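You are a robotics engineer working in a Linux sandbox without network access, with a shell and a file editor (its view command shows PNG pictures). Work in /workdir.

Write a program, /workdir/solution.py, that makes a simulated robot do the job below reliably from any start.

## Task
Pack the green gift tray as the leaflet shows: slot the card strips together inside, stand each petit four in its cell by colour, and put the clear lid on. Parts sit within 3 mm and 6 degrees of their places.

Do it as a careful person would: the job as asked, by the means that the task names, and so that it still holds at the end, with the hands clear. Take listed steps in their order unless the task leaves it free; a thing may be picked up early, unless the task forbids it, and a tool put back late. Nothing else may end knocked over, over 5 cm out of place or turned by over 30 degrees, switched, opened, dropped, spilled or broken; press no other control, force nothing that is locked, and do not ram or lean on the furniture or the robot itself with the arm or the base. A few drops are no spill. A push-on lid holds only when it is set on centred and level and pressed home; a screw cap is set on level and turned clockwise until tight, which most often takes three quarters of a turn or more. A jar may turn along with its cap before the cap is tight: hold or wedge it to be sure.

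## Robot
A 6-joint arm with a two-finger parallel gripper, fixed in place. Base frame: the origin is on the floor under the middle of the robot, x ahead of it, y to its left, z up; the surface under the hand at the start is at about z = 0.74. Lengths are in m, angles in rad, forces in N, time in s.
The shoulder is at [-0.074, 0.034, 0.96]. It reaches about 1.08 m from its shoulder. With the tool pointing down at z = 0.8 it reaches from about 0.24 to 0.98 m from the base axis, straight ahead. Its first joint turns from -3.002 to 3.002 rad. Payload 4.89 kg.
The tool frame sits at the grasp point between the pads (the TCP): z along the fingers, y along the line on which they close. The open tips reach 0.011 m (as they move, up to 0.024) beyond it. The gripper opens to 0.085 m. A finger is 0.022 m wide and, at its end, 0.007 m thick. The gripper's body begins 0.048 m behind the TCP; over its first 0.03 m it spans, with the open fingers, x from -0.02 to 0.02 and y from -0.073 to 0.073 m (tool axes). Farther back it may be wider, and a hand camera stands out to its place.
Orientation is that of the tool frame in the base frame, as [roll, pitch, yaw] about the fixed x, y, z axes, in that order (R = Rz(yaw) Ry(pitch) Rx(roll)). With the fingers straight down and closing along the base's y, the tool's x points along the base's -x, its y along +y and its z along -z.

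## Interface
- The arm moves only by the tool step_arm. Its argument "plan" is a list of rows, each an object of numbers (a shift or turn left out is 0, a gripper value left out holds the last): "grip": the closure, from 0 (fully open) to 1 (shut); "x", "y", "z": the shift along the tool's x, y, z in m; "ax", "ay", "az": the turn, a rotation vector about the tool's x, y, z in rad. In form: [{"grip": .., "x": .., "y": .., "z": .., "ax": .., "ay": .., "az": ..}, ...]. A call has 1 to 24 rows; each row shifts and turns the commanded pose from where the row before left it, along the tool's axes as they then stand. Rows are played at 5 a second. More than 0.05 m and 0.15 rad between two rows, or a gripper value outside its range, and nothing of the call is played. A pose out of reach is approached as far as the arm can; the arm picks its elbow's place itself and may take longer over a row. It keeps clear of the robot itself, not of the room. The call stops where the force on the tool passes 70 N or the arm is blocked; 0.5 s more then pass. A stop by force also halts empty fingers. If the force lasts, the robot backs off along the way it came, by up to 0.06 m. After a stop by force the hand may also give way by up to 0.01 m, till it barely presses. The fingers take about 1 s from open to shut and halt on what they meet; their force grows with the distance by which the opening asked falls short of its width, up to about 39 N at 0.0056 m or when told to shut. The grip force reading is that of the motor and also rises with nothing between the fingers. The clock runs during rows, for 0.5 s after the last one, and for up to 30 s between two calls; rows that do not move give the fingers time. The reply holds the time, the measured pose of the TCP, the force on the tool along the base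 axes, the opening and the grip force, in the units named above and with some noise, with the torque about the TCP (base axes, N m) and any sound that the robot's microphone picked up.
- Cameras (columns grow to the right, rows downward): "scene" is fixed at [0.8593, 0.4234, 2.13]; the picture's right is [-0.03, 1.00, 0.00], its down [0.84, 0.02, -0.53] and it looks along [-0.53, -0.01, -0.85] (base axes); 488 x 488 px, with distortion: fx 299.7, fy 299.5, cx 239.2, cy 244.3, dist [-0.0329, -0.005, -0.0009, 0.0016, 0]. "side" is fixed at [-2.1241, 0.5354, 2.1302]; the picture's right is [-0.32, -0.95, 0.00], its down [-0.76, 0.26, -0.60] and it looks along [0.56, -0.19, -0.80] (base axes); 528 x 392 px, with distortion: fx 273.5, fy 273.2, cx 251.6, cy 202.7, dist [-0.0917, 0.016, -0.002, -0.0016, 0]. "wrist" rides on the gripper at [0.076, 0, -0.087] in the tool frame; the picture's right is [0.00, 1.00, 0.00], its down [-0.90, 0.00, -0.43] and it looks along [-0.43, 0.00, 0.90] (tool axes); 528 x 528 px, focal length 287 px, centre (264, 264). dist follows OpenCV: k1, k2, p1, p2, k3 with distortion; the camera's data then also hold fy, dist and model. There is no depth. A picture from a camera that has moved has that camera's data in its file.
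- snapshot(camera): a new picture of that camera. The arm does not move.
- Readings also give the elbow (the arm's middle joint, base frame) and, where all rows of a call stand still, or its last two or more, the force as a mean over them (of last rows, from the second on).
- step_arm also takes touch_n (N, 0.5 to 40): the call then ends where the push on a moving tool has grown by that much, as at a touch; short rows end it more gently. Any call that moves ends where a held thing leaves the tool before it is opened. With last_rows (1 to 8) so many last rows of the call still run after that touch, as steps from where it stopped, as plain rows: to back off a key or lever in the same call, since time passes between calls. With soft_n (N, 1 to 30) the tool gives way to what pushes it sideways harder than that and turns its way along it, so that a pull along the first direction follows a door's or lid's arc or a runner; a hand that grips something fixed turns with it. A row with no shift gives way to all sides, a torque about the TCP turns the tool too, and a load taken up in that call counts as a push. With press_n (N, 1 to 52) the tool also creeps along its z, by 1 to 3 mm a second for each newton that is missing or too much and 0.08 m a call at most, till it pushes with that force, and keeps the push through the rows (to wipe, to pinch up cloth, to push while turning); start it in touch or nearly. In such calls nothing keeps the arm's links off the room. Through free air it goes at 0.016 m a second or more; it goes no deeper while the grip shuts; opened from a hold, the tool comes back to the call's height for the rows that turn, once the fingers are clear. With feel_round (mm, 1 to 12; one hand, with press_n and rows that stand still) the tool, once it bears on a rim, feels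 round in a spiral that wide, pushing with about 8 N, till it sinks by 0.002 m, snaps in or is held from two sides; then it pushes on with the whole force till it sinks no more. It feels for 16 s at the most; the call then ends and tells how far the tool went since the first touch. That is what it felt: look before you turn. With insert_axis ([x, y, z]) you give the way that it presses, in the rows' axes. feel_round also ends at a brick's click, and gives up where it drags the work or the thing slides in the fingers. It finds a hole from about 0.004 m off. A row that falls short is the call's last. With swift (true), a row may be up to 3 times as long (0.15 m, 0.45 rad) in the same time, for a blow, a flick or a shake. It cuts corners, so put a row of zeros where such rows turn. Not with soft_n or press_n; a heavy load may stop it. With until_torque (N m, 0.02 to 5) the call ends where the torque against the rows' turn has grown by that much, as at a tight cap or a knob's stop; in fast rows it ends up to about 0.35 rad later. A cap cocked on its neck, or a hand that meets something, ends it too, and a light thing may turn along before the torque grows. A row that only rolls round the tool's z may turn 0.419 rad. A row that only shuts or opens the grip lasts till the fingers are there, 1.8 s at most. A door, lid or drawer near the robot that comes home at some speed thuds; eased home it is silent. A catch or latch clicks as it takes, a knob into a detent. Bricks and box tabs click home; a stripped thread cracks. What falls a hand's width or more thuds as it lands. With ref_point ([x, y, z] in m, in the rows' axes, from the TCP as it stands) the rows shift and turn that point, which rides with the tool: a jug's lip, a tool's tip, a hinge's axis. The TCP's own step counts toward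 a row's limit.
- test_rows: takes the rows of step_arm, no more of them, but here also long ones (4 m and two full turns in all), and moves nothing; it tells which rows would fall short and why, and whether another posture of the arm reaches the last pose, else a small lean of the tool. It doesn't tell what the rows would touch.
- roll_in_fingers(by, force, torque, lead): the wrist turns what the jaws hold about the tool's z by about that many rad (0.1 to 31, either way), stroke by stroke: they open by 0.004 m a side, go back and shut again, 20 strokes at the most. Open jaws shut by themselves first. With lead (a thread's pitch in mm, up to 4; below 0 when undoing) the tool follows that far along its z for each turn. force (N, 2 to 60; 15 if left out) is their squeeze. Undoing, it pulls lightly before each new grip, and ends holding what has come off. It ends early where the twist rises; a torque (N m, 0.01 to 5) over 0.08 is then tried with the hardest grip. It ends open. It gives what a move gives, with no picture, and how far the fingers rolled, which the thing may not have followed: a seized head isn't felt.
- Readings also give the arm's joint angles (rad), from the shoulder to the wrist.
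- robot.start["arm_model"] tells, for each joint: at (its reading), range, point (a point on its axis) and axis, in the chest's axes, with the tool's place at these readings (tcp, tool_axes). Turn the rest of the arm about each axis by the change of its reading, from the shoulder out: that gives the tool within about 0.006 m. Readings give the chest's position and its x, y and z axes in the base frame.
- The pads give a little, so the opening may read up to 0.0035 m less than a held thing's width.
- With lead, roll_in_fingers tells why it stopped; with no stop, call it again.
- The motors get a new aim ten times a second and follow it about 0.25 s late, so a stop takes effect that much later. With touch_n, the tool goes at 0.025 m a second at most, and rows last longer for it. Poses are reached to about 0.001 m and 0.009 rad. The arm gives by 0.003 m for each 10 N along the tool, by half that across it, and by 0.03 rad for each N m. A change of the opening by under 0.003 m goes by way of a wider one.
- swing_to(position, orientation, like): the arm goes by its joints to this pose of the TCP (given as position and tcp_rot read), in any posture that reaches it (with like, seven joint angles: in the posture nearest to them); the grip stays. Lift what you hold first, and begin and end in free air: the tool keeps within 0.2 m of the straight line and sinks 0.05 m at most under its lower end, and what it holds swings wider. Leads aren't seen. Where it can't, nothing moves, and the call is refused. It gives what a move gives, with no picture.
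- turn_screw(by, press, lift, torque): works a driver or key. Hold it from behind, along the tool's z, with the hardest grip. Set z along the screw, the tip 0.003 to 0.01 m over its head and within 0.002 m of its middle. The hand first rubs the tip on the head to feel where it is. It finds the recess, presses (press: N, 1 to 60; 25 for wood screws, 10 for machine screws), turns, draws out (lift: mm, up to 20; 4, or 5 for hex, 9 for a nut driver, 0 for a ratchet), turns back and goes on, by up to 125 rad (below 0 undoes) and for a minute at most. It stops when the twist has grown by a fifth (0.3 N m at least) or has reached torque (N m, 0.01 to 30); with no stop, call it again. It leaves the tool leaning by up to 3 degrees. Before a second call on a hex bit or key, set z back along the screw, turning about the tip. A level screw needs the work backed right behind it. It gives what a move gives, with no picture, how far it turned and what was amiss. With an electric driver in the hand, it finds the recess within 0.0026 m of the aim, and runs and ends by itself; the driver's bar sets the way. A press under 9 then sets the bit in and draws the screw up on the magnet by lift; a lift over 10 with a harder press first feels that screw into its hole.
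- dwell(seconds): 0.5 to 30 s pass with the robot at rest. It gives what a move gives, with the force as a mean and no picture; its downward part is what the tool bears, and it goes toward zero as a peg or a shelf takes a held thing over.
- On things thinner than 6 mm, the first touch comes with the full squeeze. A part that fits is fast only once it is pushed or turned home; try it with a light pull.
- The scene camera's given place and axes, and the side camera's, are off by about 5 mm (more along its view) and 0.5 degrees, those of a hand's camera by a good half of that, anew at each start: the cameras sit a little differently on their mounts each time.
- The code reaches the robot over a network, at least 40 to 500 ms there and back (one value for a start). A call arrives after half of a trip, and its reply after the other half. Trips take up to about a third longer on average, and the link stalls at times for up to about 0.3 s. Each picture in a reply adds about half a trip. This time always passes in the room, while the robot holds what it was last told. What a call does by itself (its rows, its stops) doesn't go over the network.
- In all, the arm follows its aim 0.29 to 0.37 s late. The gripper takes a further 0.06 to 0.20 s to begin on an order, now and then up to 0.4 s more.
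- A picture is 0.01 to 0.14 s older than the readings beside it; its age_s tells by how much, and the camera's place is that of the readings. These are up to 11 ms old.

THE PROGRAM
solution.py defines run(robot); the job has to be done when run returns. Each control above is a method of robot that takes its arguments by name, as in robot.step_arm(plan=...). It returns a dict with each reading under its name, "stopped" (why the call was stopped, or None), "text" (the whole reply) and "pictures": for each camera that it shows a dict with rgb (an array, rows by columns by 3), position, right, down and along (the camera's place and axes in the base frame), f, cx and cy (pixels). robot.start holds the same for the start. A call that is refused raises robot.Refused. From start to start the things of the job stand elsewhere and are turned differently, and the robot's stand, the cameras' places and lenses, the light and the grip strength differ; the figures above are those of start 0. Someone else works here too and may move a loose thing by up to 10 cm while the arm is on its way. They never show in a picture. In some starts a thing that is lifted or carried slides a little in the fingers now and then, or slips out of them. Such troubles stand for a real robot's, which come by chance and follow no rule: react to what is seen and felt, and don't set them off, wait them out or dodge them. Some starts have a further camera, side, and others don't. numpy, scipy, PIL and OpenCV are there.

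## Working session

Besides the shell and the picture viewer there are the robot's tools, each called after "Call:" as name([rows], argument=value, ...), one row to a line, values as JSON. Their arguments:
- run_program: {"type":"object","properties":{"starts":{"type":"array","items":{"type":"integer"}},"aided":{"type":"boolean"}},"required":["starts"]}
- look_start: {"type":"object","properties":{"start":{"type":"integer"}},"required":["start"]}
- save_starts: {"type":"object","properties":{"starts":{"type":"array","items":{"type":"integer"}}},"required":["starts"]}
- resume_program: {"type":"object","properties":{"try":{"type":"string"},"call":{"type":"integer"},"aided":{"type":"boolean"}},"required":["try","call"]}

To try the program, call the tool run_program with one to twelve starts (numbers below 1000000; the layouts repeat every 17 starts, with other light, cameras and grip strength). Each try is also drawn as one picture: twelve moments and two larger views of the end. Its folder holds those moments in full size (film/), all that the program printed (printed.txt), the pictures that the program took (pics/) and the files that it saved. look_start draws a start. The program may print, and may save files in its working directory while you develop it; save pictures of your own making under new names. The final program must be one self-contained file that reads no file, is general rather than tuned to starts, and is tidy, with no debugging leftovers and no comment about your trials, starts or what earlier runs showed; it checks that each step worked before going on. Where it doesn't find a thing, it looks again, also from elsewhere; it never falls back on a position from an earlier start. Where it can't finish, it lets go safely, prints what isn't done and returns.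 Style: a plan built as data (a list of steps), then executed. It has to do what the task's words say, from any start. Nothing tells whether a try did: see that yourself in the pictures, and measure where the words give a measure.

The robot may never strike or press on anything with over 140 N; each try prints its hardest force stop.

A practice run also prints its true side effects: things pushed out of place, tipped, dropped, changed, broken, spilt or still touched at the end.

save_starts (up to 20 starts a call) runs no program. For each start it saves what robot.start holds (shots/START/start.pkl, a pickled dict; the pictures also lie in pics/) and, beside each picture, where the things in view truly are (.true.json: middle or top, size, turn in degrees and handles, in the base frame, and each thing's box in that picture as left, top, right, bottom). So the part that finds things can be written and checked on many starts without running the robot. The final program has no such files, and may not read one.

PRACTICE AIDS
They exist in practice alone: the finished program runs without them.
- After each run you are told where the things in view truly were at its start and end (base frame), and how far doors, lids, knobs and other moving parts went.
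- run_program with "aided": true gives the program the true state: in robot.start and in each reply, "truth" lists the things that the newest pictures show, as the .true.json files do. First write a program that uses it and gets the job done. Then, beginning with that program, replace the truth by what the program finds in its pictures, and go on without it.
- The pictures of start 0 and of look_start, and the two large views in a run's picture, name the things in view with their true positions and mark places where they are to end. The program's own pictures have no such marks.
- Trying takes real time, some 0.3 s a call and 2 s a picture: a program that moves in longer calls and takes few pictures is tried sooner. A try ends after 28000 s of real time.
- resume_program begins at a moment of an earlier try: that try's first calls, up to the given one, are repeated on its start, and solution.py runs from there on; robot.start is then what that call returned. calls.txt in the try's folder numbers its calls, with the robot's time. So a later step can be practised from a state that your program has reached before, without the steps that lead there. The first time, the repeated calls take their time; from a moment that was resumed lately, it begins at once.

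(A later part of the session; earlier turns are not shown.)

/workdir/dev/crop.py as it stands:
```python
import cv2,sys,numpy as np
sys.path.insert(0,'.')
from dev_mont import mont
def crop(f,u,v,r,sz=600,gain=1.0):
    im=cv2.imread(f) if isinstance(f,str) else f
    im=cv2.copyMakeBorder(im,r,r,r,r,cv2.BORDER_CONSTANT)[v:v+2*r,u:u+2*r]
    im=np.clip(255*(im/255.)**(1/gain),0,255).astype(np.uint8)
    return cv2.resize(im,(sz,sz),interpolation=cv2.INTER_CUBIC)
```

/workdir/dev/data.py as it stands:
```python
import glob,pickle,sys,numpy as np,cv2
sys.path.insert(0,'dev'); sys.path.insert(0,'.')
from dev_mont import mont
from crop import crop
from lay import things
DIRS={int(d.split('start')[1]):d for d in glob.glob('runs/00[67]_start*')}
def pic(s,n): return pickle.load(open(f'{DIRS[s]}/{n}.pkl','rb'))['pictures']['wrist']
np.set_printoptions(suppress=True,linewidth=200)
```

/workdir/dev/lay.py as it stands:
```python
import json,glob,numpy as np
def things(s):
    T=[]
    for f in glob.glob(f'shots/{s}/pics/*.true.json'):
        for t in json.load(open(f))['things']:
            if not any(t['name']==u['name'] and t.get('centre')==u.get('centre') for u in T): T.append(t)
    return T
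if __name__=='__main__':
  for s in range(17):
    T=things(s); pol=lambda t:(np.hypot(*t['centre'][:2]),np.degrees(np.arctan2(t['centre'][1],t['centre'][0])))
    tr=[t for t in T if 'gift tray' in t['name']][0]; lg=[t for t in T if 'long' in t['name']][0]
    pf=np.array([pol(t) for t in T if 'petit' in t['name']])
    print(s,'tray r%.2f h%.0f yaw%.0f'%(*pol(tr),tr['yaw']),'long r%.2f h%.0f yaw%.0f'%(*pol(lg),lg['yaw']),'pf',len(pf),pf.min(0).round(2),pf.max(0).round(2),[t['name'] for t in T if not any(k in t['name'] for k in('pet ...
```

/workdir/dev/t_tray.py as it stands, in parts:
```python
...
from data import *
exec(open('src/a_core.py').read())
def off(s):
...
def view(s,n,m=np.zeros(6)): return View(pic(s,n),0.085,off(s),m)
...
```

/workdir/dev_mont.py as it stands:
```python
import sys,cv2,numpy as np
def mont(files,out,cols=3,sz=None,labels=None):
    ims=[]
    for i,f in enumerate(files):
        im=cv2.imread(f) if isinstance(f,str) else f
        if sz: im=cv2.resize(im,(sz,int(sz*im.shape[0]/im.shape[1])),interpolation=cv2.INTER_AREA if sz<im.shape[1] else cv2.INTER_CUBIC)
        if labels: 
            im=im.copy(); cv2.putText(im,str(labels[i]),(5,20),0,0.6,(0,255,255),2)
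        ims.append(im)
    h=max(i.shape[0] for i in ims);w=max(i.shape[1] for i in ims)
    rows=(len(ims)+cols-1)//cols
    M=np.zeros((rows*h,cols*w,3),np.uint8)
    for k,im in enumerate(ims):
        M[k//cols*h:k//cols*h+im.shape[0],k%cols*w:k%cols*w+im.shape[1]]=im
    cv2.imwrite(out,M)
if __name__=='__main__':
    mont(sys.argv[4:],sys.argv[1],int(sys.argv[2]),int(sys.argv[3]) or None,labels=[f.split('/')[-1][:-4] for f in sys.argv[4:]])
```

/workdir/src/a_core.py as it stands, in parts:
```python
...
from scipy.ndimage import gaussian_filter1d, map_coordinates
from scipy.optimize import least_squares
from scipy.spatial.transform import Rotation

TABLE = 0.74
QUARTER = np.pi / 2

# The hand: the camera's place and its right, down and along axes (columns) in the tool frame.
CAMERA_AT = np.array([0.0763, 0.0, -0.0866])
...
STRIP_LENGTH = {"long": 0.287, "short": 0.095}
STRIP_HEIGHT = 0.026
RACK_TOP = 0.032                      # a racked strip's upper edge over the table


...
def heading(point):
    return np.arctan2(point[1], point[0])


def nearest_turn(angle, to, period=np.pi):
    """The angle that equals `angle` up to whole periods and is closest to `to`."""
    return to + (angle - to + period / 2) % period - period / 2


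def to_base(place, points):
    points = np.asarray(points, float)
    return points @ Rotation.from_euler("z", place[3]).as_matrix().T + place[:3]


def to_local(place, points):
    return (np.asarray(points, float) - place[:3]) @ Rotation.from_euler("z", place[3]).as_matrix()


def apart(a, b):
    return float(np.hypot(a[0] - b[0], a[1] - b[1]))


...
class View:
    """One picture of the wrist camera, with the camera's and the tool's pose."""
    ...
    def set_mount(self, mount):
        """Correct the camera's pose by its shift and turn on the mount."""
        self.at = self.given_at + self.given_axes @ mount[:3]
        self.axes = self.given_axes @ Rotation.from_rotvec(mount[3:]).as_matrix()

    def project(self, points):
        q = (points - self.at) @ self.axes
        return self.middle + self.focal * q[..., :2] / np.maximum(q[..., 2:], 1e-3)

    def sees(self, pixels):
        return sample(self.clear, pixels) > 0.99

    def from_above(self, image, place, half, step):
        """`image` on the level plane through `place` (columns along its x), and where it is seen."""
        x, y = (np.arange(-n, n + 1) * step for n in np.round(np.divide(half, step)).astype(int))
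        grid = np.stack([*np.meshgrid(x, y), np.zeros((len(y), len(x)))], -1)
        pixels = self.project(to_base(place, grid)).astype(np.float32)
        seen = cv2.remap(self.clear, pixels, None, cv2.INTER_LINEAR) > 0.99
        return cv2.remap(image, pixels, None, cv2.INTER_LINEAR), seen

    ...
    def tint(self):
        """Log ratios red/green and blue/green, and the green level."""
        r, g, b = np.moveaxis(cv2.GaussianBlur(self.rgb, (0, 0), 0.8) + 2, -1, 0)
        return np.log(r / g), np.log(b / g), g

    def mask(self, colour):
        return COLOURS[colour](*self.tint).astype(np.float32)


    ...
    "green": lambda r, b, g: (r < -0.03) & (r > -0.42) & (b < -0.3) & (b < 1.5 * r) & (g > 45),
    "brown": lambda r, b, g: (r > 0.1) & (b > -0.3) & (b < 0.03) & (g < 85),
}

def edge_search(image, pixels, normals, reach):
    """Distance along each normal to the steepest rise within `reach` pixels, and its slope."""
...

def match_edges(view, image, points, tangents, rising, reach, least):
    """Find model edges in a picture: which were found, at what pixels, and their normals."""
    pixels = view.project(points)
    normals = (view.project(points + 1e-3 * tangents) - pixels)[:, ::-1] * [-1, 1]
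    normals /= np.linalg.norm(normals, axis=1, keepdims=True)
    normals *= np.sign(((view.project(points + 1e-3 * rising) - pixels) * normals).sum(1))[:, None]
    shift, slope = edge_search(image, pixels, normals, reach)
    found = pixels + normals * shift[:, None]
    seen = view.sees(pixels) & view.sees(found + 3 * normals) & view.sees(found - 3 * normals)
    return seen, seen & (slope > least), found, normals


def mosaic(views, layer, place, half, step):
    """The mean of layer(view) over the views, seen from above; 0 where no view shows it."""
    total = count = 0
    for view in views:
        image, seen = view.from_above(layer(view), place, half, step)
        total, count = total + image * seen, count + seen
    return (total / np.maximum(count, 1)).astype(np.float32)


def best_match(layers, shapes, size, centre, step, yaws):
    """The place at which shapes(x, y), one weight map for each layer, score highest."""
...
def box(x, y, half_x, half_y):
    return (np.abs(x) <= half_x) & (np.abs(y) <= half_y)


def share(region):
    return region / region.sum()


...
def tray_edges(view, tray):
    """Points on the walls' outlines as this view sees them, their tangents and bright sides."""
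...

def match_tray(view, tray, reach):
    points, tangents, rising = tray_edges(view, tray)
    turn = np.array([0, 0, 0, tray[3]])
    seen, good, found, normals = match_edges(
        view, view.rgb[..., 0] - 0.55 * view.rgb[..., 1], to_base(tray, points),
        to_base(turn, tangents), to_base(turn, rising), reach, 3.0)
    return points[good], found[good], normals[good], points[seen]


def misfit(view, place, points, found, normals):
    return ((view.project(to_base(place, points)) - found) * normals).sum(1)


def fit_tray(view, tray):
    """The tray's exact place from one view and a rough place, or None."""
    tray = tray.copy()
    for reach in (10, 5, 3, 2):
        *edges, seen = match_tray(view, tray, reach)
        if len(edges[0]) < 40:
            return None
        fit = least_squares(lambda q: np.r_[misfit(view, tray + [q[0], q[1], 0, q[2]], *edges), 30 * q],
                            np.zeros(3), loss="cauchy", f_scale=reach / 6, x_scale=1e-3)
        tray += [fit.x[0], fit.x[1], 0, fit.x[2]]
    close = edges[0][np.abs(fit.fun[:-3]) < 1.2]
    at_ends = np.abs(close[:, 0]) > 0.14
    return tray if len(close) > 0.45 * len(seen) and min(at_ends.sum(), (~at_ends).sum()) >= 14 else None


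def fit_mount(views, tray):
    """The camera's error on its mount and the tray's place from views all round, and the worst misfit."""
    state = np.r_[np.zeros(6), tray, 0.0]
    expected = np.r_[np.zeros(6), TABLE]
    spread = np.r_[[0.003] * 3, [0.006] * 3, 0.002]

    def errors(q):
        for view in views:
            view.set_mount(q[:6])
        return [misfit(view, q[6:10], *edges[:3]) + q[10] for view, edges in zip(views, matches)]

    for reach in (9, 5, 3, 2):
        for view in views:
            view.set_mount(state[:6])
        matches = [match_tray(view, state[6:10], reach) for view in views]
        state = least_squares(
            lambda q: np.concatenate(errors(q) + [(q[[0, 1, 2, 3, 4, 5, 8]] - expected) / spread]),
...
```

View /workdir/v/a.png

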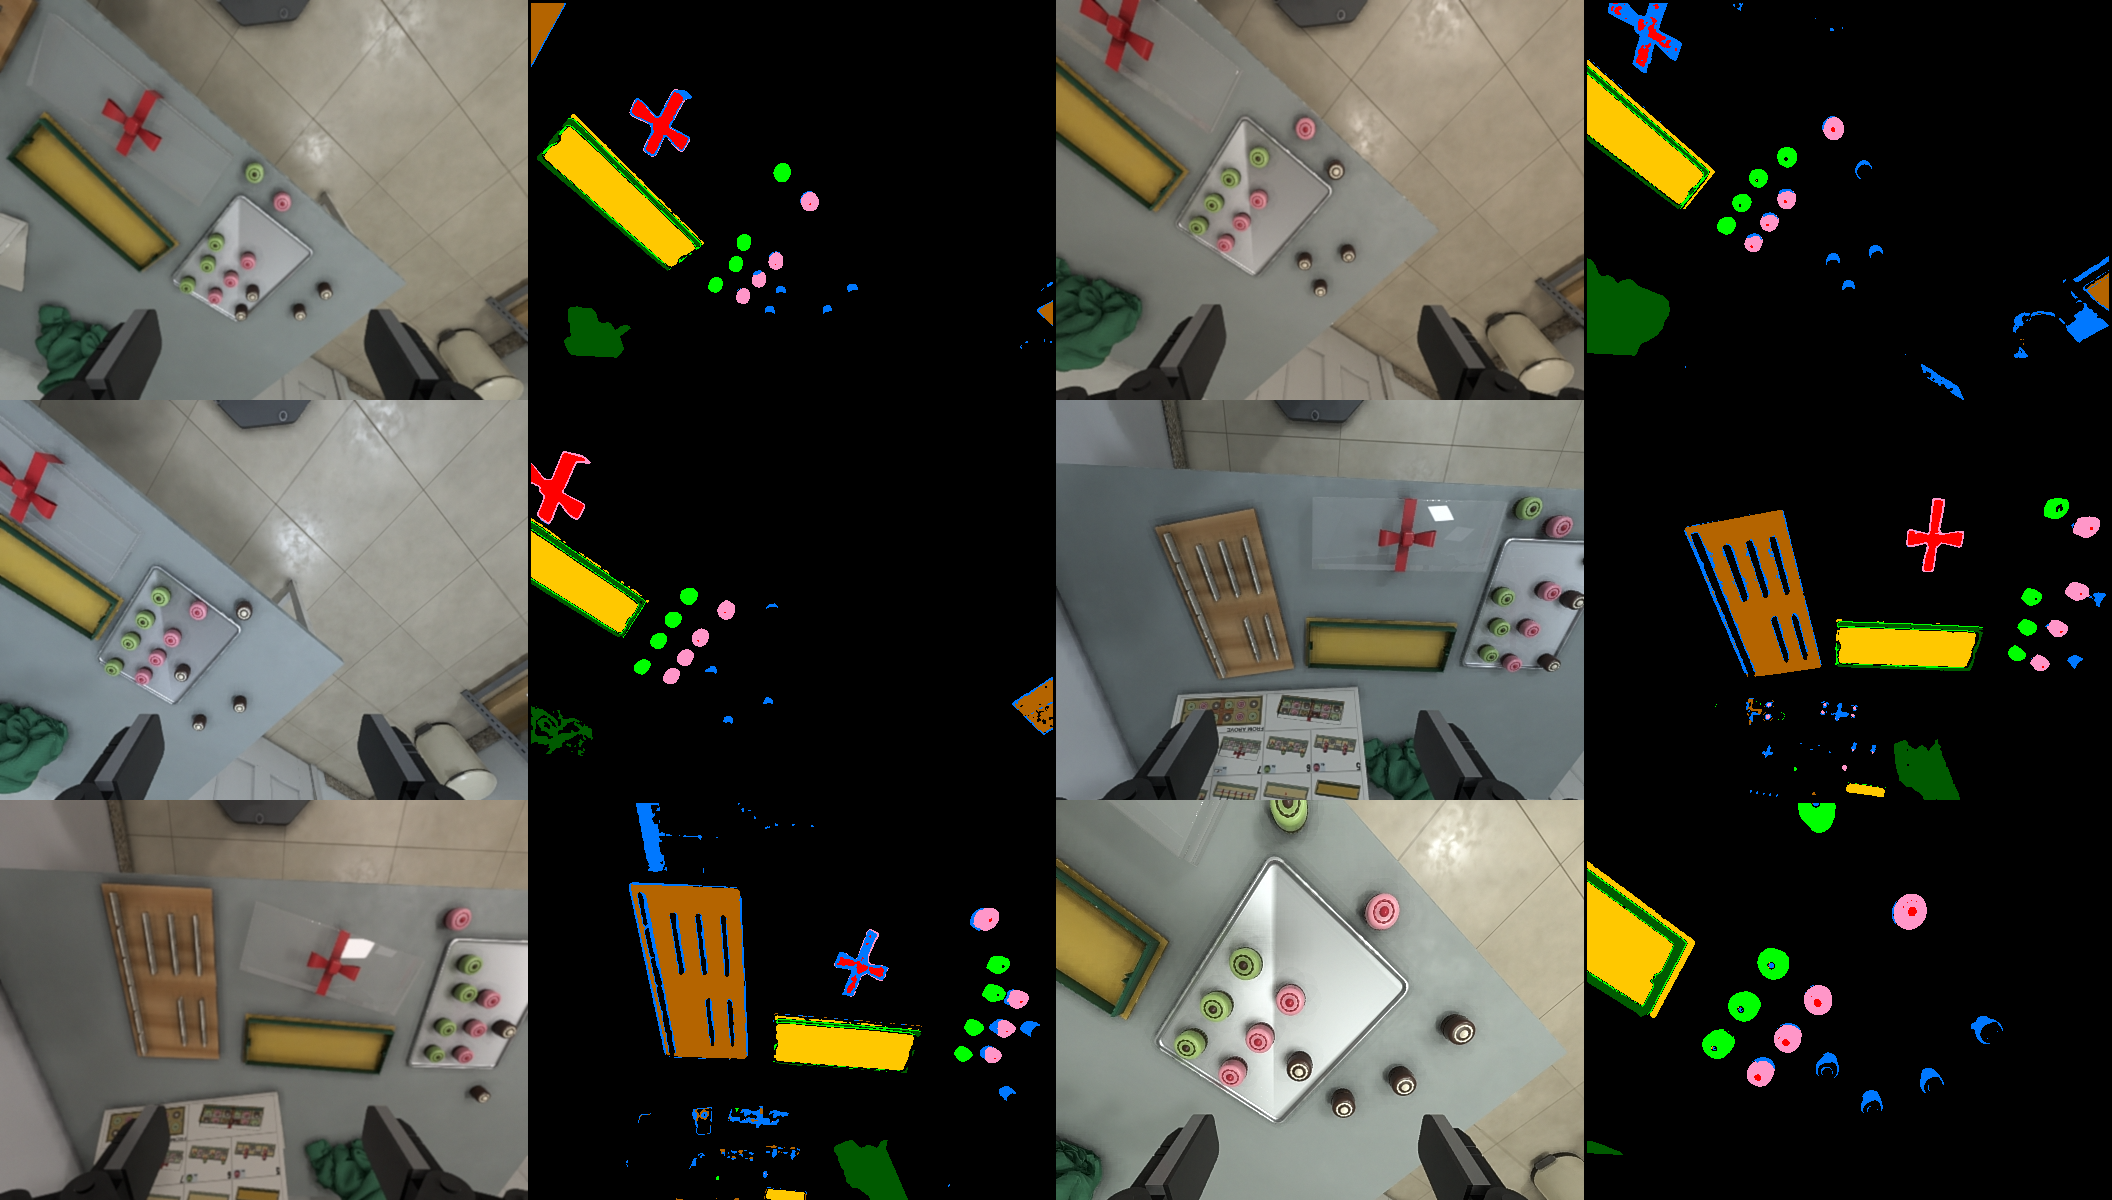

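```bash
cd /workdir && cat > dev/t_ring.py <<'E'
import sys;sys.path.insert(0,'dev')
from t_tray import *
M=pickle.load(open('dev/mounts.pkl','rb'))
def ring(r1,r2,rd):
    a=np.linspace(0,2*np.pi,36,endpoint=False); out=np.stack([np.cos(a),np.sin(a),0*a],1); tan=np.stack([-np.sin(a),np.cos(a),0*a],1)
    return np.r_[out*r1,out*r2],np.r_[tan,tan],np.r_[out,-out]
R={}
for s in sorted(DIRS):
    V=[view(s,f'pf_{k}',M[s][0]) for k in range(4)]
    for t in things(s):
        if 'petit' not in t['name']: continue
        col=t['name'].split()[0]; sg=1 if col=='brown' else -1; base=t['foot_top_z'][0]
        x=np.r_[t['centre'][:2],base+0.033,0.0085,0.0115]
        for reach in (3,2,2):
            obs=[]
            for v in V:
                P,tan,ris=ring(x[3],x[4],0); seen,good,f,n=match_edges(v,sg*v.rgb[...,1],P+x[:3],tan,ris,reach,3.)
                if good.sum()>55 and np.linalg.norm(v.at-x[:3])<0.3: obs.append((v,good,f,n))
            if len(obs)<2: break
            r=least_squares(lambda x:np.concatenate([misfit(v,np.r_[x[:3],0],ring(x[3],x[4],0)[0],f,n)[g] for v,g,f,n in obs]),x,loss='soft_l1',f_scale=.4,x_scale=1e-3); x=r.x
        else:
            if np.ptp([o[0].at for o in obs],axis=0).max()>0.08: R.setdefault(col,[]).append(np.r_[x[:2]-t['centre'][:2],x[2]-base,x[3],x[4],np.median(np.abs(r.fun))/1e3]*1e3)
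for c in R: print(c,len(R[c]),np.median(R[c],0).round(2),np.std(R[c],0).round(2))
o=[]
for s in (4,5,2,14):
    v=view(s,'pf_2',M[s][0])
    for col in ('brown','pink','green'):
        t=min([t for t in things(s) if col in t['name'] and 'petit' in t['name']],key=lambda t:apart(t['centre'],v.tcp))
        im,_=v.from_above(v.rgb,np.r_[t['centre'][:2],t['foot_top_z'][0]+0.032,0],(.025,.025),0.0002); o.append(im[:,:,::-1].astype(np.uint8))
mont(o,'v/a.png',6)
E
python3 dev/t_ring.py
```

```text
pink 13 [ 0.33  0.05 30.92  8.42 10.45  0.16] [0.46 0.48 0.22 0.04 0.05 0.05]
green 8 [ 0.12 -0.29 30.84  8.5  10.39  0.14] [0.37 0.35 0.25 0.05 0.05 0.03]
brown 9 [ 0.21 -0.03 31.7   8.47 10.55  0.13] [0.49 0.4  0.43 0.11 0.1  0.03]
```

View /workdir/v/a.png

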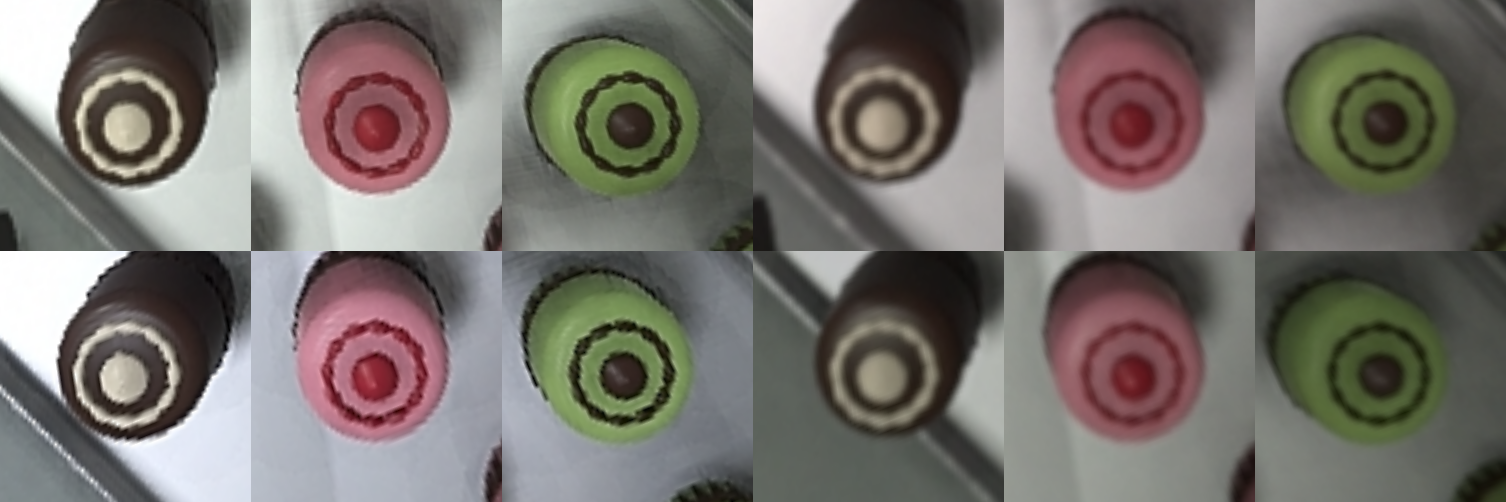

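```bash
cd /workdir && python3 - <<'E'
s=open('src/a_core.py').read()
a=s.index("def misfit("); 
s=s[:a]+'''def fit_tray(view, tray):
    """The tray's exact place from one view and a rough place, or None."""
    tray = tray.copy()
    for reach in (10, 6, 3, 2):
        edges = match_tray(view, tray, reach)
        if len(edges.points) < 40:
            return None
        tray += LEVEL @ solve(lambda q: edges.misfit(view, tray + LEVEL @ q), np.zeros(3), reach / 5,
                              0.0, [0.01, 0.01, 0.1])
    close = edges.points[np.abs(edges.misfit(view, tray)) < 1.2]
    at_ends = np.abs(close[:, 0]) > 0.14
    return tray if len(close) > 0.45 * edges.seen and min(at_ends.sum(), (~at_ends).sum()) >= 14 else None


def fit_mount(views, tray):
    """The camera's error on its mount and the tray's place from views all round, and the worst misfit."""
    def errors(q):
        for view in views:
            view.set_mount(q[:6])
        return [edges.misfit(view, q[6:10]) + q[10] for view, edges in zip(views, matches)]

    state = expected = np.r_[np.zeros(6), tray, 0.0]
    for reach, height_spread in ((9, 1e-5), (6, 1e-5), (4, 1e-4), (3, 3e-4), (2, 3e-4)):
        for view in views:
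            view.set_mount(state[:6])
        matches = [match_tray(view, state[6:10], reach) for view in views]
        state = solve(lambda q: np.concatenate(errors(q)), state, reach / 5,
                      expected, [0.002] * 3 + [0.004] * 3 + [1, 1, height_spread, 1, 0.1])
    worst = max(np.percentile(np.abs(e), 60) if len(e) > 40 else np.inf for e in errors(state))
    return state[:6], state[6:10], worst
'''
a=s.index("def match_tray("); b=s.index("def fit_tray(")
s=s[:a]+'''def match_tray(view, tray, reach):
    contrast = view.rgb[..., 0] - 0.55 * view.rgb[..., 1]
    return Edges(view, contrast, tray, *tray_edges(view, tray), reach)


'''+s[b:]
a=s.index("def match_edges("); b=s.index("def mosaic(")
s=s[:a]+'''class Edges:
    """Those points of a model's outline at `place` that are found as edges in a picture."""

    def __init__(self, view, image, place, points, tangents, rising, reach):
        pixels, ahead, bright = (view.project(to_base(place, points + 1e-3 * way))
                                 for way in (0, tangents, rising))
        normals = (ahead - pixels)[:, ::-1] * [-1, 1]
        normals /= np.linalg.norm(normals, axis=1, keepdims=True)
        normals *= np.sign(((bright - pixels) * normals).sum(1, keepdims=True))
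        shift, slope = edge_search(image, pixels, normals, reach)
        found = pixels + normals * shift[:, None]
        seen = view.sees(pixels) & view.sees(found + 3 * normals) & view.sees(found - 3 * normals)
        good = seen & (slope > 3)
        self.seen = seen.sum()
        self.points, self.found, self.normals = points[good], found[good], normals[good]

    def misfit(self, view, place, points=None):
        """Pixels between the found edges and those of the model at `place`."""
        pixels = view.project(to_base(place, self.points if points is None else points))
        return ((pixels - self.found) * self.normals).sum(1)


def solve(errors, state, scale, expected, spread):
    """Least squares that discounts errors above `scale`, with a prior on the state."""
    prior = 1 / np.asarray(spread, float) ** 2
    for round_ in range(7):
        now = errors(state)
        slopes = np.stack([errors(state + 1e-6 * e) - now for e in np.eye(len(state))], 1) / 1e-6
        weighted = slopes.T / (1 + (now / (scale * max(4 - round_, 1))) ** 2)
        state = state - np.linalg.solve(weighted @ slopes + np.diag(prior),
                                        weighted @ now + prior * (state - expected))
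    return state


'''+s[b:]
s=s.replace("from scipy.optimize import least_squares\n","")
s=s.replace("QUARTER = np.pi / 2\n","QUARTER = np.pi / 2\nLEVEL = np.eye(4)[:, [0, 1, 3]]       # turns (x, y, yaw) into a change of place\n")
s=s.replace('''    "brown": lambda r, b, g: (r > 0.1) & (b > -0.3) & (b < 0.03) & (g < 85),\n''','')
s=s.replace("RACK_TOP = 0.032                      # a racked strip's upper edge over the table\n","""RACK_HALF = (0.15, 0.08)
RACK_TOP = 0.032                      # a racked strip's upper edge over the table

RING_RADIUS = 0.00945                 # the piped ring on a petit four
RING_HEIGHT = 0.031
""")
open('src/a_core.py','w').write(s)
E
cat > src/b_find.py <<'E'


# ---------------------------------------------------------------- the card strips

def rack_shapes(x, y):
    inside = box(x, y, *RACK_HALF)
    return [share(inside) - share(box(x, y, *np.add(RACK_HALF, 0.025)) & ~inside)]


def find_rack(views, centre, half):
    """The rough place of the wooden rack, at the height of its strips' upper edges, or None."""
    plane, step = np.array([centre[0], centre[1], TABLE + 0.015, 0.0]), 0.004
    wood = mosaic(views, lambda v: v.mask("wood"), plane, (half, half), step)
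    score, place = best_match([wood], rack_shapes, 0.21, plane, step, np.radians(np.arange(0, 180, 2)))
    place[2:] = TABLE + RACK_TOP, nearest_turn(place[3], heading(place))
    return place if score > 0.45 else None


def card_lines(view, place, half, step):
    """From above: how much a thin line along x is brighter than both its sides."""
    blue, seen = view.from_above(np.log(view.rgb[..., 2] + 10), place, half, step)
    blue = cv2.GaussianBlur(blue, (0, 0), 0.0005 / step)
    aside = round(0.0035 / step)
    sides = np.maximum(np.roll(blue, aside, 0), np.roll(blue, -aside, 0))
    return (blue - sides) * seen, seen


def find_strips(view, rack):
    """The kinds and rough places of the strips that stand in the rack."""
    step = 0.001
    lines, _ = card_lines(view, rack, np.add(RACK_HALF, (0.025, 0.01)), step)
    bright = (cv2.blur(lines, (7, 1)) > 0.13).astype(np.uint8)
    bright = cv2.morphologyEx(bright, cv2.MORPH_CLOSE, np.ones((1, 21), np.uint8))
    count, labels = cv2.connectedComponents(cv2.dilate(bright, np.ones((2, 1), np.uint8)))
    strips = []
    for label in range(1, count):
        y, x = (np.array(np.nonzero(labels == label)).T - np.array(lines.shape) // 2).T * step
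        for kind, length in STRIP_LENGTH.items():
            if abs(np.ptp(x) - length) < 0.15 * length:
                slope, side = np.polyfit(x, y, 1)
                middle = (x.min() + x.max()) / 2
                centre = to_base(rack, [middle, side + slope * middle, 0])
                strips.append((kind, np.r_[centre, rack[3] + np.arctan(slope)]))
    return strips


def peak(values):
    """The index of the highest value, to a fraction of a step."""
    k = int(np.clip(np.argmax(values), 1, len(values) - 2))
    before, top, after = values[k - 1:k + 2]
    return k + np.clip(0.5 * (before - after) / min(before - 2 * top + after, -1e-9), -1, 1)


def fit_strip(view, strip, kind):
    """A racked strip's exact place from a view along it, or None."""
    strip, half, step = strip.copy(), STRIP_LENGTH[kind] / 2, 0.0005
    for aside in (0.012, 0.007):
        lines, seen = card_lines(view, strip, (half - 0.008, aside), step)
        x = (np.arange(lines.shape[1]) - lines.shape[1] // 2) * step
        spots = np.array([(x[part].mean(), (peak(lines[:, part].mean(1)) - len(lines) // 2) * step)
                          for part in np.array_split(np.arange(len(x)), 10)
                          if lines[:, part].mean(1).max() > 0.1])
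        if len(spots) < 7:
            return None
        side, slope = solve(lambda q: (q[0] + q[1] * spots[:, 0] - spots[:, 1]) / 5e-4,
                            np.array([np.median(spots[:, 1]), 0]), 1, 0.0, [1, 1])
        strip = np.r_[to_base(strip, [0, side, 0]), strip[3] + slope]
    ends = strip_ends(view, strip, half, 0.015)
    if abs(ends[1] - ends[0] - 2 * half) > 0.004:
        return None
    return np.r_[to_base(strip, [np.mean(ends), 0, 0]), strip[3]]


def strip_ends(view, strip, half, leeway):
    """Where the bright upper edge of a strip begins and ends along its x."""
    step, ends = 0.00025, []
    for side in (-1, 1):
        end = np.r_[to_base(strip, [side * half, 0, 0]), strip[3]]
        blue, _ = view.from_above(view.rgb[..., 2], end, (leeway, 0.0005), step)
        fall = -side * gaussian_filter1d(blue.mean(0), 0.0007 / step, order=1)
        ends.append(side * half + (peak(fall) - len(fall) // 2) * step)
    return ends


# ---------------------------------------------------------------- the petits fours

def colour_patches(views, centre, half):
    """Rough positions of pink and green patches as large as a petit four."""
    plane, step, spots = np.array([centre[0], centre[1], TABLE + 0.025, 0.0]), 0.003, []
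    disc = share(cv2.getStructuringElement(cv2.MORPH_ELLIPSE, (9, 9)).astype(np.float32))
    for colour in ("pink", "green"):
        filled = cv2.filter2D(mosaic(views, lambda v: v.mask(colour) * (1 - v.mask("red")),
                                     plane, (half, half), step), -1, disc)
        spots += [to_base(plane, [*spot, 0]) for spot, _ in summits(filled, 0.65, step)]
    return np.array(spots)


def summits(score, least, step):
    """Local maxima at least 25 mm apart, as (x, y) from the map's middle and as (row, column)."""
    score, found = score.copy(), []
    while score.max() > least:
        cell = np.unravel_index(score.argmax(), score.shape)
        found.append(((np.array(cell) - np.array(score.shape) // 2)[::-1] * step, cell))
        cv2.circle(score, (int(cell[1]), int(cell[0])), round(0.025 / step), -1.0, -1)
    return found


def find_cakes(view, centre, half, height=TABLE + 0.002 + RING_HEIGHT):
    """Upright petits fours by the ring and dot on top: their colours and their rings' positions."""
    plane, step = np.array([centre[0], centre[1], height, 0.0]), 0.001
    radius = np.hypot(*np.mgrid[-13:14, -13:14]) * step
    disc = share((radius < 0.0132).astype(np.float32))
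    pattern = ((radius < 0.0044) | (np.abs(radius - RING_RADIUS) < 0.001)).astype(np.float32)
    pattern = cv2.GaussianBlur(pattern, (0, 0), 1.0)
    pattern = pattern - (pattern * disc).sum()
    pattern *= disc / np.sqrt((pattern ** 2 * disc).sum())

    def mean(image):
        return cv2.filter2D(view.from_above(image, plane, (half, half), step)[0], -1, disc)

    level, seen = view.from_above(np.log(view.rgb[..., 1] + 10), plane, (half, half), step)
    level -= level.mean()
    spread = cv2.filter2D(level ** 2, -1, disc) - cv2.filter2D(level, -1, disc) ** 2
    match = cv2.filter2D(level, -1, pattern) / np.sqrt(np.maximum(spread, 0) + 0.05 ** 2)
    match *= cv2.filter2D(seen.astype(np.float32), -1, disc, borderType=cv2.BORDER_CONSTANT) > 0.97
    pink, green, redness = mean(view.mask("pink")), mean(view.mask("green")), mean(view.tint[0])
    scores = {"pink": -match * (pink > 0.6), "green": -match * (green > 0.35),
              "brown": match * (pink < 0.6) * (green < 0.1) * (redness > 0.0)}
    return [(colour, to_base(plane, [*spot, 0]), score[cell])
            for colour, score in scores.items() for spot, cell in summits(score, 0.4, step)]


def fit_ring(views, colour, ring):
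    """The exact position of a petit four's ring from close views of it, or None."""
    angle = np.linspace(0, 2 * np.pi, 36, endpoint=False)
    out = np.stack([np.cos(angle), np.sin(angle), 0 * angle], 1)
    tangents = np.cross([0, 0, 1], out)
    model = (np.r_[out * (RING_RADIUS - 0.001), out * (RING_RADIUS + 0.001)],
             np.r_[tangents, tangents], np.r_[out, -out])
    sign, start = 1 if colour == "brown" else -1, ring
    for reach in (3, 3, 2):
        matches = [Edges(v, sign * v.rgb[..., 1], np.r_[ring, 0], *model, reach) for v in views]
        if min(len(edges.points) for edges in matches) < 36:
            return None

        def errors(q):
            return np.concatenate([edges.misfit(v, np.r_[q, 0]) for v, edges in zip(views, matches)])

        ring = solve(errors, ring, 0.7, start, [0.01, 0.01, 0.005])
    return ring if np.median(np.abs(errors(ring))) < 0.8 else None
E
cat > dev/lib.py <<'E'
import sys,time;sys.path.insert(0,'dev')
from data import *
exec(''.join(open(f).read() for f in sorted(glob.glob('src/[a-y]_*.py'))))
def off(s):
    d=pickle.load(open(f'shots/{s}/start.pkl','rb')); p=d['pictures']['wrist']
    return np.array(p['position'])-Rotation.from_euler('xyz',d['tcp_rot']).as_matrix()@CAMERA_AT-d['position']
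def view(s,n,m=np.zeros(6)): return View(pic(s,n),0.085,off(s),m)
E
sed -i '1,7d' dev/t_tray.py && sed -i '1i import sys;sys.path.insert(0,"dev")\nfrom lib import *' dev/t_tray.py && python3 dev/t_tray.py | cut -c1-230
cat > dev/t_find.py <<'E'
import sys;sys.path.insert(0,'dev')
from lib import *
M=pickle.load(open('dev/mounts.pkl','rb'))
for s in sorted(DIRS):
    if s==14: continue
    m=M[s][0]; T=things(s); S=[view(s,f'survey_{k}',m) for k in range(3)]
    rack=find_rack(S,[.35,.35],.7); lg=[t for t in T if 'long' in t['name']][0]; L=np.r_[lg['centre'],np.radians(lg['yaw'])]
    v=view(s,'rack_0',m); r2=find_rack([v],rack,.3); st=find_strips(v,r2)
    print(s,'rack',np.round(to_local(L,rack[:3])[:2]*1e3),np.round(to_local(L,r2[:3])[:2]*1e3),np.degrees([rack[3]-L[3],r2[3]-L[3]]).round(),''.join(k[0] for k,p in st),end=' ')
    for kind,n in (('long','rack_1'),('short','rack_2')):
        t=[t for t in T if kind in t['name']][0]; P=np.r_[t['centre'],np.radians(t['yaw'])]
        g=min([p for k,p in st if k==kind],key=lambda p:apart(p,P),default=None)
        f=None if g is None else fit_strip(view(s,n,m),g,kind)
        print(kind[0],None if g is None else np.round(to_local(P,g[:3])[:2]*1e3),None if f is None else (np.round(to_local(P,f[:3])[:2]*1e3,1).tolist(),float(np.degrees(f[3]-P[3]).round(1))),end=' ')
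    cp=colour_patches(S,[.35,.35],.7); c=np.median(cp,0); print('patches',len(cp),max(apart(p,c) for p in cp).__round__(2),end=' ')
    for v in (S[0],view(s,'pf_0',m)):
        C=find_cakes(v,c,.4)
        print(' '.join(col[0]+':'+','.join('%d'%(x[2]*100) for x in C if x[0]==col) for col in ('brown','pink','green')),end=' | ')
    print()
E
python3 dev/t_find.py
```

```text
0 coarse [2. 0.] fine [ 0.8 -0.   0.2] -0.3 off [ 0.7 -0.4  0. ] m [ 0.7  0.9  2.4 -2.  -1.7  1.2] w 0.24 0.7 0.3 | [ 0.1 -0.1] -0.2 [0.1 0.1] -0.2 [-0.   0.2] -0.2 
1 coarse [ 3. -4.] fine [-0.1  0.5  0. ] 0.3 off [-1.3 -0.4 -0.1] m [ 0.4  2.5 -6.   1.3  6.4  3.2] w 0.26 0.7 0.3 | [-0.1  0.2] -0.2 [-0.1  0.3] -0.1 [-0.1  0.1] -0.2 
2 coarse [-2.  2.] fine [-0.6  0.2 -0. ] -0.3 off [-0.6  0.7  0. ] m [ 0.1  3.3 -3.7  3.1 -0.1  2.3] w 0.30 0.6 0.3 | [-0.1  0.3] -0.1 [-0.1 -0.2] 0.0 [-0.1  0.1] -0.1 
3 coarse [5. 0.] fine [ 0.4 -0.4  0.2] 0.3 off [ 0.8 -0.6 -0.3] m [ 0.3  0.3  1.7  2.4  1.1 -5.6] w 0.24 0.6 0.3 | [-0.3  0.2] -0.2 [-0.2  0.1] -0.2 [0.  0.2] -0.2 
4 coarse [5. 1.] fine [-0.   0.5  0.1] 0.0 off [ 0.  -0.9  0. ] m [ 0.4 -1.   0.7  0.7  0.8  0.1] w 0.35 0.7 0.4 | [ 0.4 -0.1] -0.0 [ 0.1 -0. ] -0.0 [0.1 0.1] -0.0 
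5 coarse [-0.  1.] fine [ 0.5 -0.1  0.2] -0.2 off [0.8 0.8 0. ] m [-1.5  1.7 -4.2 -1.   2.1  0.4] w 0.28 0.8 0.5 | [0.1 0.1] -0.3 [-0.   0.3] -0.1 [-0.1  0.1] -0.3 
6 coarse [8. 0.] fine [-0.2 -0.9 -0.1] 0.3 off [-0.2  1.  -0.1] m [-0.9 -1.3  5.9  0.   0.9 -2.8] w 0.34 0.8 0.4 | [-0.3 -0.3] 0.2 [-0.  -0.1] 0.1 [0.1 0. ] 0.2 
7 coarse [-0.  1.] fine [ 0.2  0.4 -0.1] 0.3 off [ 1.2 -0.8  0.2] m [-1.1  1.2  2.7  1.  -2.6 -1. ] w 0.24 0.6 0.4 | [ 0.3 -0.1] 0.1 [0.  0.1] 0.1 [ 0.1 -0.2] 0.1 
8 coarse [2. 1.] fine [ 0.3 -0.3 -0.3] -0.1 off [ 1.  -0.7  0.1] m [ 0.9 -0.8 -2.  -0.1 -4.   3.5] w 0.30 0.6 0.3 | [ 0.5 -0.1] 0.2 [ 0.4 -0.3] 0.3 [ 0.2 -0.2] 0.2 
9 coarse [-2. -1.] fine [-0.4 -0.1 -0.1] 0.2 off [0.7 0.3 0.1] m [-1.1  1.5 -4.4 -2.7  1.3 -3.2] w 0.27 0.6 0.3 | [ 0.  -0.4] 0.0 [ 0.1 -0. ] -0.1 [0.2 0.2] 0.0 
10 coarse [3. 2.] fine [ 0.3  0.1 -0.1] 0.1 off [ 0.3 -1.   0.4] m [-0.7 -1.6  1.6  0.1  3.4 -2.1] w 0.42 0.6 0.3 | [-0.3 -0.1] 0.2 [-0.2 -0.3] 0.2 [-0.2 -0.1] 0.2 
11 coarse [ 3. -1.] fine [ 0.5 -0.1 -0.2] 0.1 off [0.9 0.1 0.1] m [ 0.9 -0.5 -1.6 -4.1  2.3 -2.9] w 0.38 0.6 0.3 | [ 0.2 -0.3] 0.2 [ 0.1 -0.3] 0.3 [ 0.2 -0.2] 0.2 
12 coarse [3. 7.] fine [-0.   0.3 -0.2] 0.3 off [-0.9  0.8  0.1] m [-1.3 -1.7 -5.   4.9 -4.9  2.3] w 0.16 0.6 0.2 | 
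13 coarse [2. 0.] fine [-0.6 -0.1  0.2] -0.4 off [ 0.1 -0.8  0. ] m [ 0.8 -1.7 -3.4 -1.   4.3 -2.9] w 0.35 0.6 0.3 | [-0.2 -0.2] -0.3 [-0.   0.3] -0.3 [-0.   0.4] -0.3 
14 coarse [ 5. -6.] fine [ 0.7 -0.4 -0.3] 0.0 off [ 0.4  0.3 -0.1] m [ 2.7  0.3  0.1 -1.7  4.4  1.6] w 0.31 0.6 0.3 | [ 0.1 -2.1] 0.1 [ 0.1 -2.6] 0.2 [ 0.1 -0.2] 0.3 
16 coarse [ 3. -2.] fine [ 0.1  0.1 -0.1] 0.0 off [-0.8 -0.7 -0.1] m [-1.7  1.6  2.5 -2.   6.  -2.1] w 0.30 0.7 0.3 | [-0.2  0.1] 0.1 [-0.1 -0.1] 0.2 [ 0.  -0.1] 0.1 
0 rack [-4. 66.] [-4. 66.] [0. 0.] lsssss l [-0.  1.] None s [0. 0.] ([0.6, -0.1], 0.3) patches 8 0.19 b:63,61,60,53 p:64,63,62,57 g:71,68,64,57 | b:83,81,80,78 p:84,84,83,79 g:85,83,81 | 
1 rack [-6. 74.] [-3. 65.] [ 1. -1.] llsssss l [0. 2.] None s [0. 1.] ([0.6, 0.7], -0.0) patches 8 0.2 b:76,75,74,61 p:83,78,76 g:81,79,77,74 | b:83,82,81,80 p:86,84,83,81 g:85,85,85,82 | 
2 rack [-7. 77.] [-3. 65.] [1. 1.] lsssss l [-0.  2.] ([0.1, 0.1], 0.2) s [0. 1.] ([0.3, 0.1], 0.3) patches 8 0.16 b:78,77,71,58 p:83,77,77 g:82,79,78,76 | b:80,77,73 p:79,79,78,78 g:82,81,80,76 | 
3 rack [-1. 77.] [-3. 66.] [-1. -1.] llsssss l [-0.  1.] ([0.3, -0.4], -0.2) s [0. 1.] ([0.9, 0.3], 0.0) patches 8 0.15 b:85,84,84,74 p:84,83,82,81 g:85,84,83,82 | b:85,84,83,78 p:85,84,83,81 g:88,85,83,83 | 
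4 rack [-2. 70.] [-2. 65.] [-0. -2.] llsssss l [1. 1.] None s [-0.  1.] ([0.3, 0.4], 0.2) patches 8 0.18 b:79,74,72,70 p:82,82,81,81 g:86,84,84,83 | b:84,82,82,78 p:83,82,82,81 g:86,83,82 | 
5 rack [-2. 67.] [-2. 62.] [-3. -1.] lsssss l [-0.  0.] ([0.5, -0.3], -0.3) s [0. 0.] ([-0.3, -0.4], -0.4) patches 8 0.18 b:63,63,55,49 p:68,64,59,54 g:68,65,64,59 | b:83,82,81,77,44 p:83,80,78 g:83,83,80,79 | 
6 rack [-3. 76.] [-2. 65.] [ 1. -1.] llssssss l [-0.  1.] None s [-1.  0.] ([-0.8, -0.1], 0.5) patches 9 0.19 b:86,80,74,71 p:82,82,78,77 g:83,82,81,76 | b:84,83,81,81 p:86,86,85,84 g:85,84,84,83 | 
7 rack [-4. 78.] [-4. 66.] [ 1. -1.] llsssss l [-0.  2.] ([-0.1, 0.3], 0.1) s [-0.  1.] ([-0.2, 0.8], -0.1) patches 8 0.16 b:85,84,83,82 p:86,83,82,80 g:87,85,85,81 | b:85,83,81,75 p:83,82,79,79 g:85,83,83,83 | 
8 rack [-4. 70.] [-3. 65.] [ 0. -0.] lsssss l [-0.  1.] ([0.3, 0.3], -0.4) s [-0.  1.] ([0.0, 0.5], -0.3) patches 8 0.19 b:85,85,74,72 p:85,84,82,80 g:83,81,80,77 | b:86,84,82,82 p:85,84,82,80 g:86,85,84,83 | 
9 rack [-6. 77.] [-5. 66.] [0. 0.] lsssss l [-1.  2.] ([-0.5, 0.9], 0.2) s [-0.  1.] ([-0.1, 0.4], 0.2) patches 8 0.18 b:80,72,72,69,45 p:76,75,74,68 g:76,75,74,71 | b:86,82,81,77 p:85,83,81,81 g:86,83,82,79 | 
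10 rack [-3. 64.] [-3. 64.] [0. 0.] lsssss l [0. 1.] ([0.1, -0.5], -0.1) s [-0.  0.] ([0.4, -0.6], -0.1) patches 8 0.16 b:82,79,70,59 p:84,83,82,80 g:87,86,84,83 | b:84,80,80,75 p:83,81,81,81 g:86,82,82,81 | 
11 rack [-2. 70.] [-1. 61.] [-1. -1.] lssssss l [-1.  1.] ([-0.0, -0.6], -0.2) s [-0.  1.] ([-0.5, 0.4], -0.2) patches 8 0.18 b:82,64,62,56 p:81,80,78,76 g:80,79,79,76 | b:87,86,84,78 p:87,84,83,82 g:87,85,83 | 
12 rack [-2. 65.] [-2. 65.] [ 1. -1.] llsssss l [-0.  2.] ([0.1, 0.6], 0.2) s [0. 0.] ([0.5, 0.2], 0.1) patches 8 0.17 b:59,56 p:77,74,72,70 g:76,76,74,73 | b:84,83,77,73 p:86,83,83,82 g:84,84,83,82 | 
13 rack [-2. 78.] [-4. 67.] [ 1. -1.] llsssss l [0. 2.] ([0.2, 0.6], 0.0) s [-1.  1.] ([-0.3, -0.1], -0.1) patches 8 0.12 b:84,72,51,49 p:80,78,75,70 g:77,77,77,70 | b:87,84,74 p:84,84,84,81 g:86,84,83,80 | 
16 rack [-3. 80.] [-5. 66.] [ 1. -1.] lsssss l [-1.  2.] ([-0.2, 1.1], 0.5) s [-0.  1.] ([0.6, 0.1], 0.5) patches 8 0.19 b:82,80,78,77 p:83,80,80,75 g:82,82,81,75 | b:85,84,83,81 p:85,82,82,82 g:86,86,85,83 | 
```

```bash
cd /workdir && cat > dev/t_s.py <<'E'
import sys;sys.path.insert(0,'dev')
from lib import *
M=pickle.load(open('dev/mounts.pkl','rb'))
o=[]
for s in (0,1,6):
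    m=M[s][0]; T=things(s); lg=[t for t in T if 'long' in t['name']][0]; L=np.r_[lg['centre'][:2],.772,np.radians(lg['yaw'])]
    v=view(s,'rack_0',m); r2=find_rack([v],L,.3); st=find_strips(v,r2)
    h=np.add(RACK_HALF,(0.025,0.01)); im=v.from_above(v.rgb,r2,h,0.001)[0][:,:,::-1].astype(np.uint8); l=card_lines(v,r2,h,0.001)[0]
    a=np.vstack([im,cv2.cvtColor(np.clip(l*500,0,255).astype(np.uint8),cv2.COLOR_GRAY2BGR)])
    print(s,[(k,np.round(to_local(r2,p[:3])[:2]*1e3).tolist()) for k,p in st])
    v=view(s,'rack_1',m); print(np.round(np.array(strip_ends(v,L,.1435,.015))*1e3,1),v.project(to_base(L,[[-.1435,0,0],[.1435,0,0]])).round().tolist())
    im=v.from_above(v.rgb,L,(.175,.02),0.001)[0][:,:,::-1].astype(np.uint8); l=card_lines(v,L,(.175,.02),0.001)[0]
    o.append(cv2.resize(np.vstack([a,im,cv2.cvtColor(np.clip(l*500,0,255).astype(np.uint8),cv2.COLOR_GRAY2BGR)]),None,fx=1.8,fy=1.8))
mont(o,'v/a.png',3)
E
python3 dev/t_s.py
```

```text
0 [('long', [4.0, -61.0]), ('short', [-66.0, -17.0]), ('short', [-66.0, 23.0]), ('short', [73.0, 23.0]), ('short', [-66.0, 63.0]), ('short', [73.0, 63.0])]
[-155.6  143.1] [[261.0, 21.0], [262.0, 336.0]]
1 [('long', [3.0, -77.0]), ('long', [4.0, -63.0]), ('short', [-67.0, -20.0]), ('short', [-67.0, 20.0]), ('short', [73.0, 23.0]), ('short', [-68.0, 60.0]), ('short', [72.0, 63.0])]
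[-157.7  143.6] [[255.0, 24.0], [259.0, 332.0]]
6 [('long', [-7.0, -76.0]), ('long', [3.0, -62.0]), ('short', [-67.0, -19.0]), ('short', [-69.0, 21.0]), ('short', [69.0, 24.0]), ('short', [-70.0, 61.0]), ('short', [69.0, 64.0])]
[-154.2  143. ] [[262.0, 19.0], [262.0, 339.0]]
```

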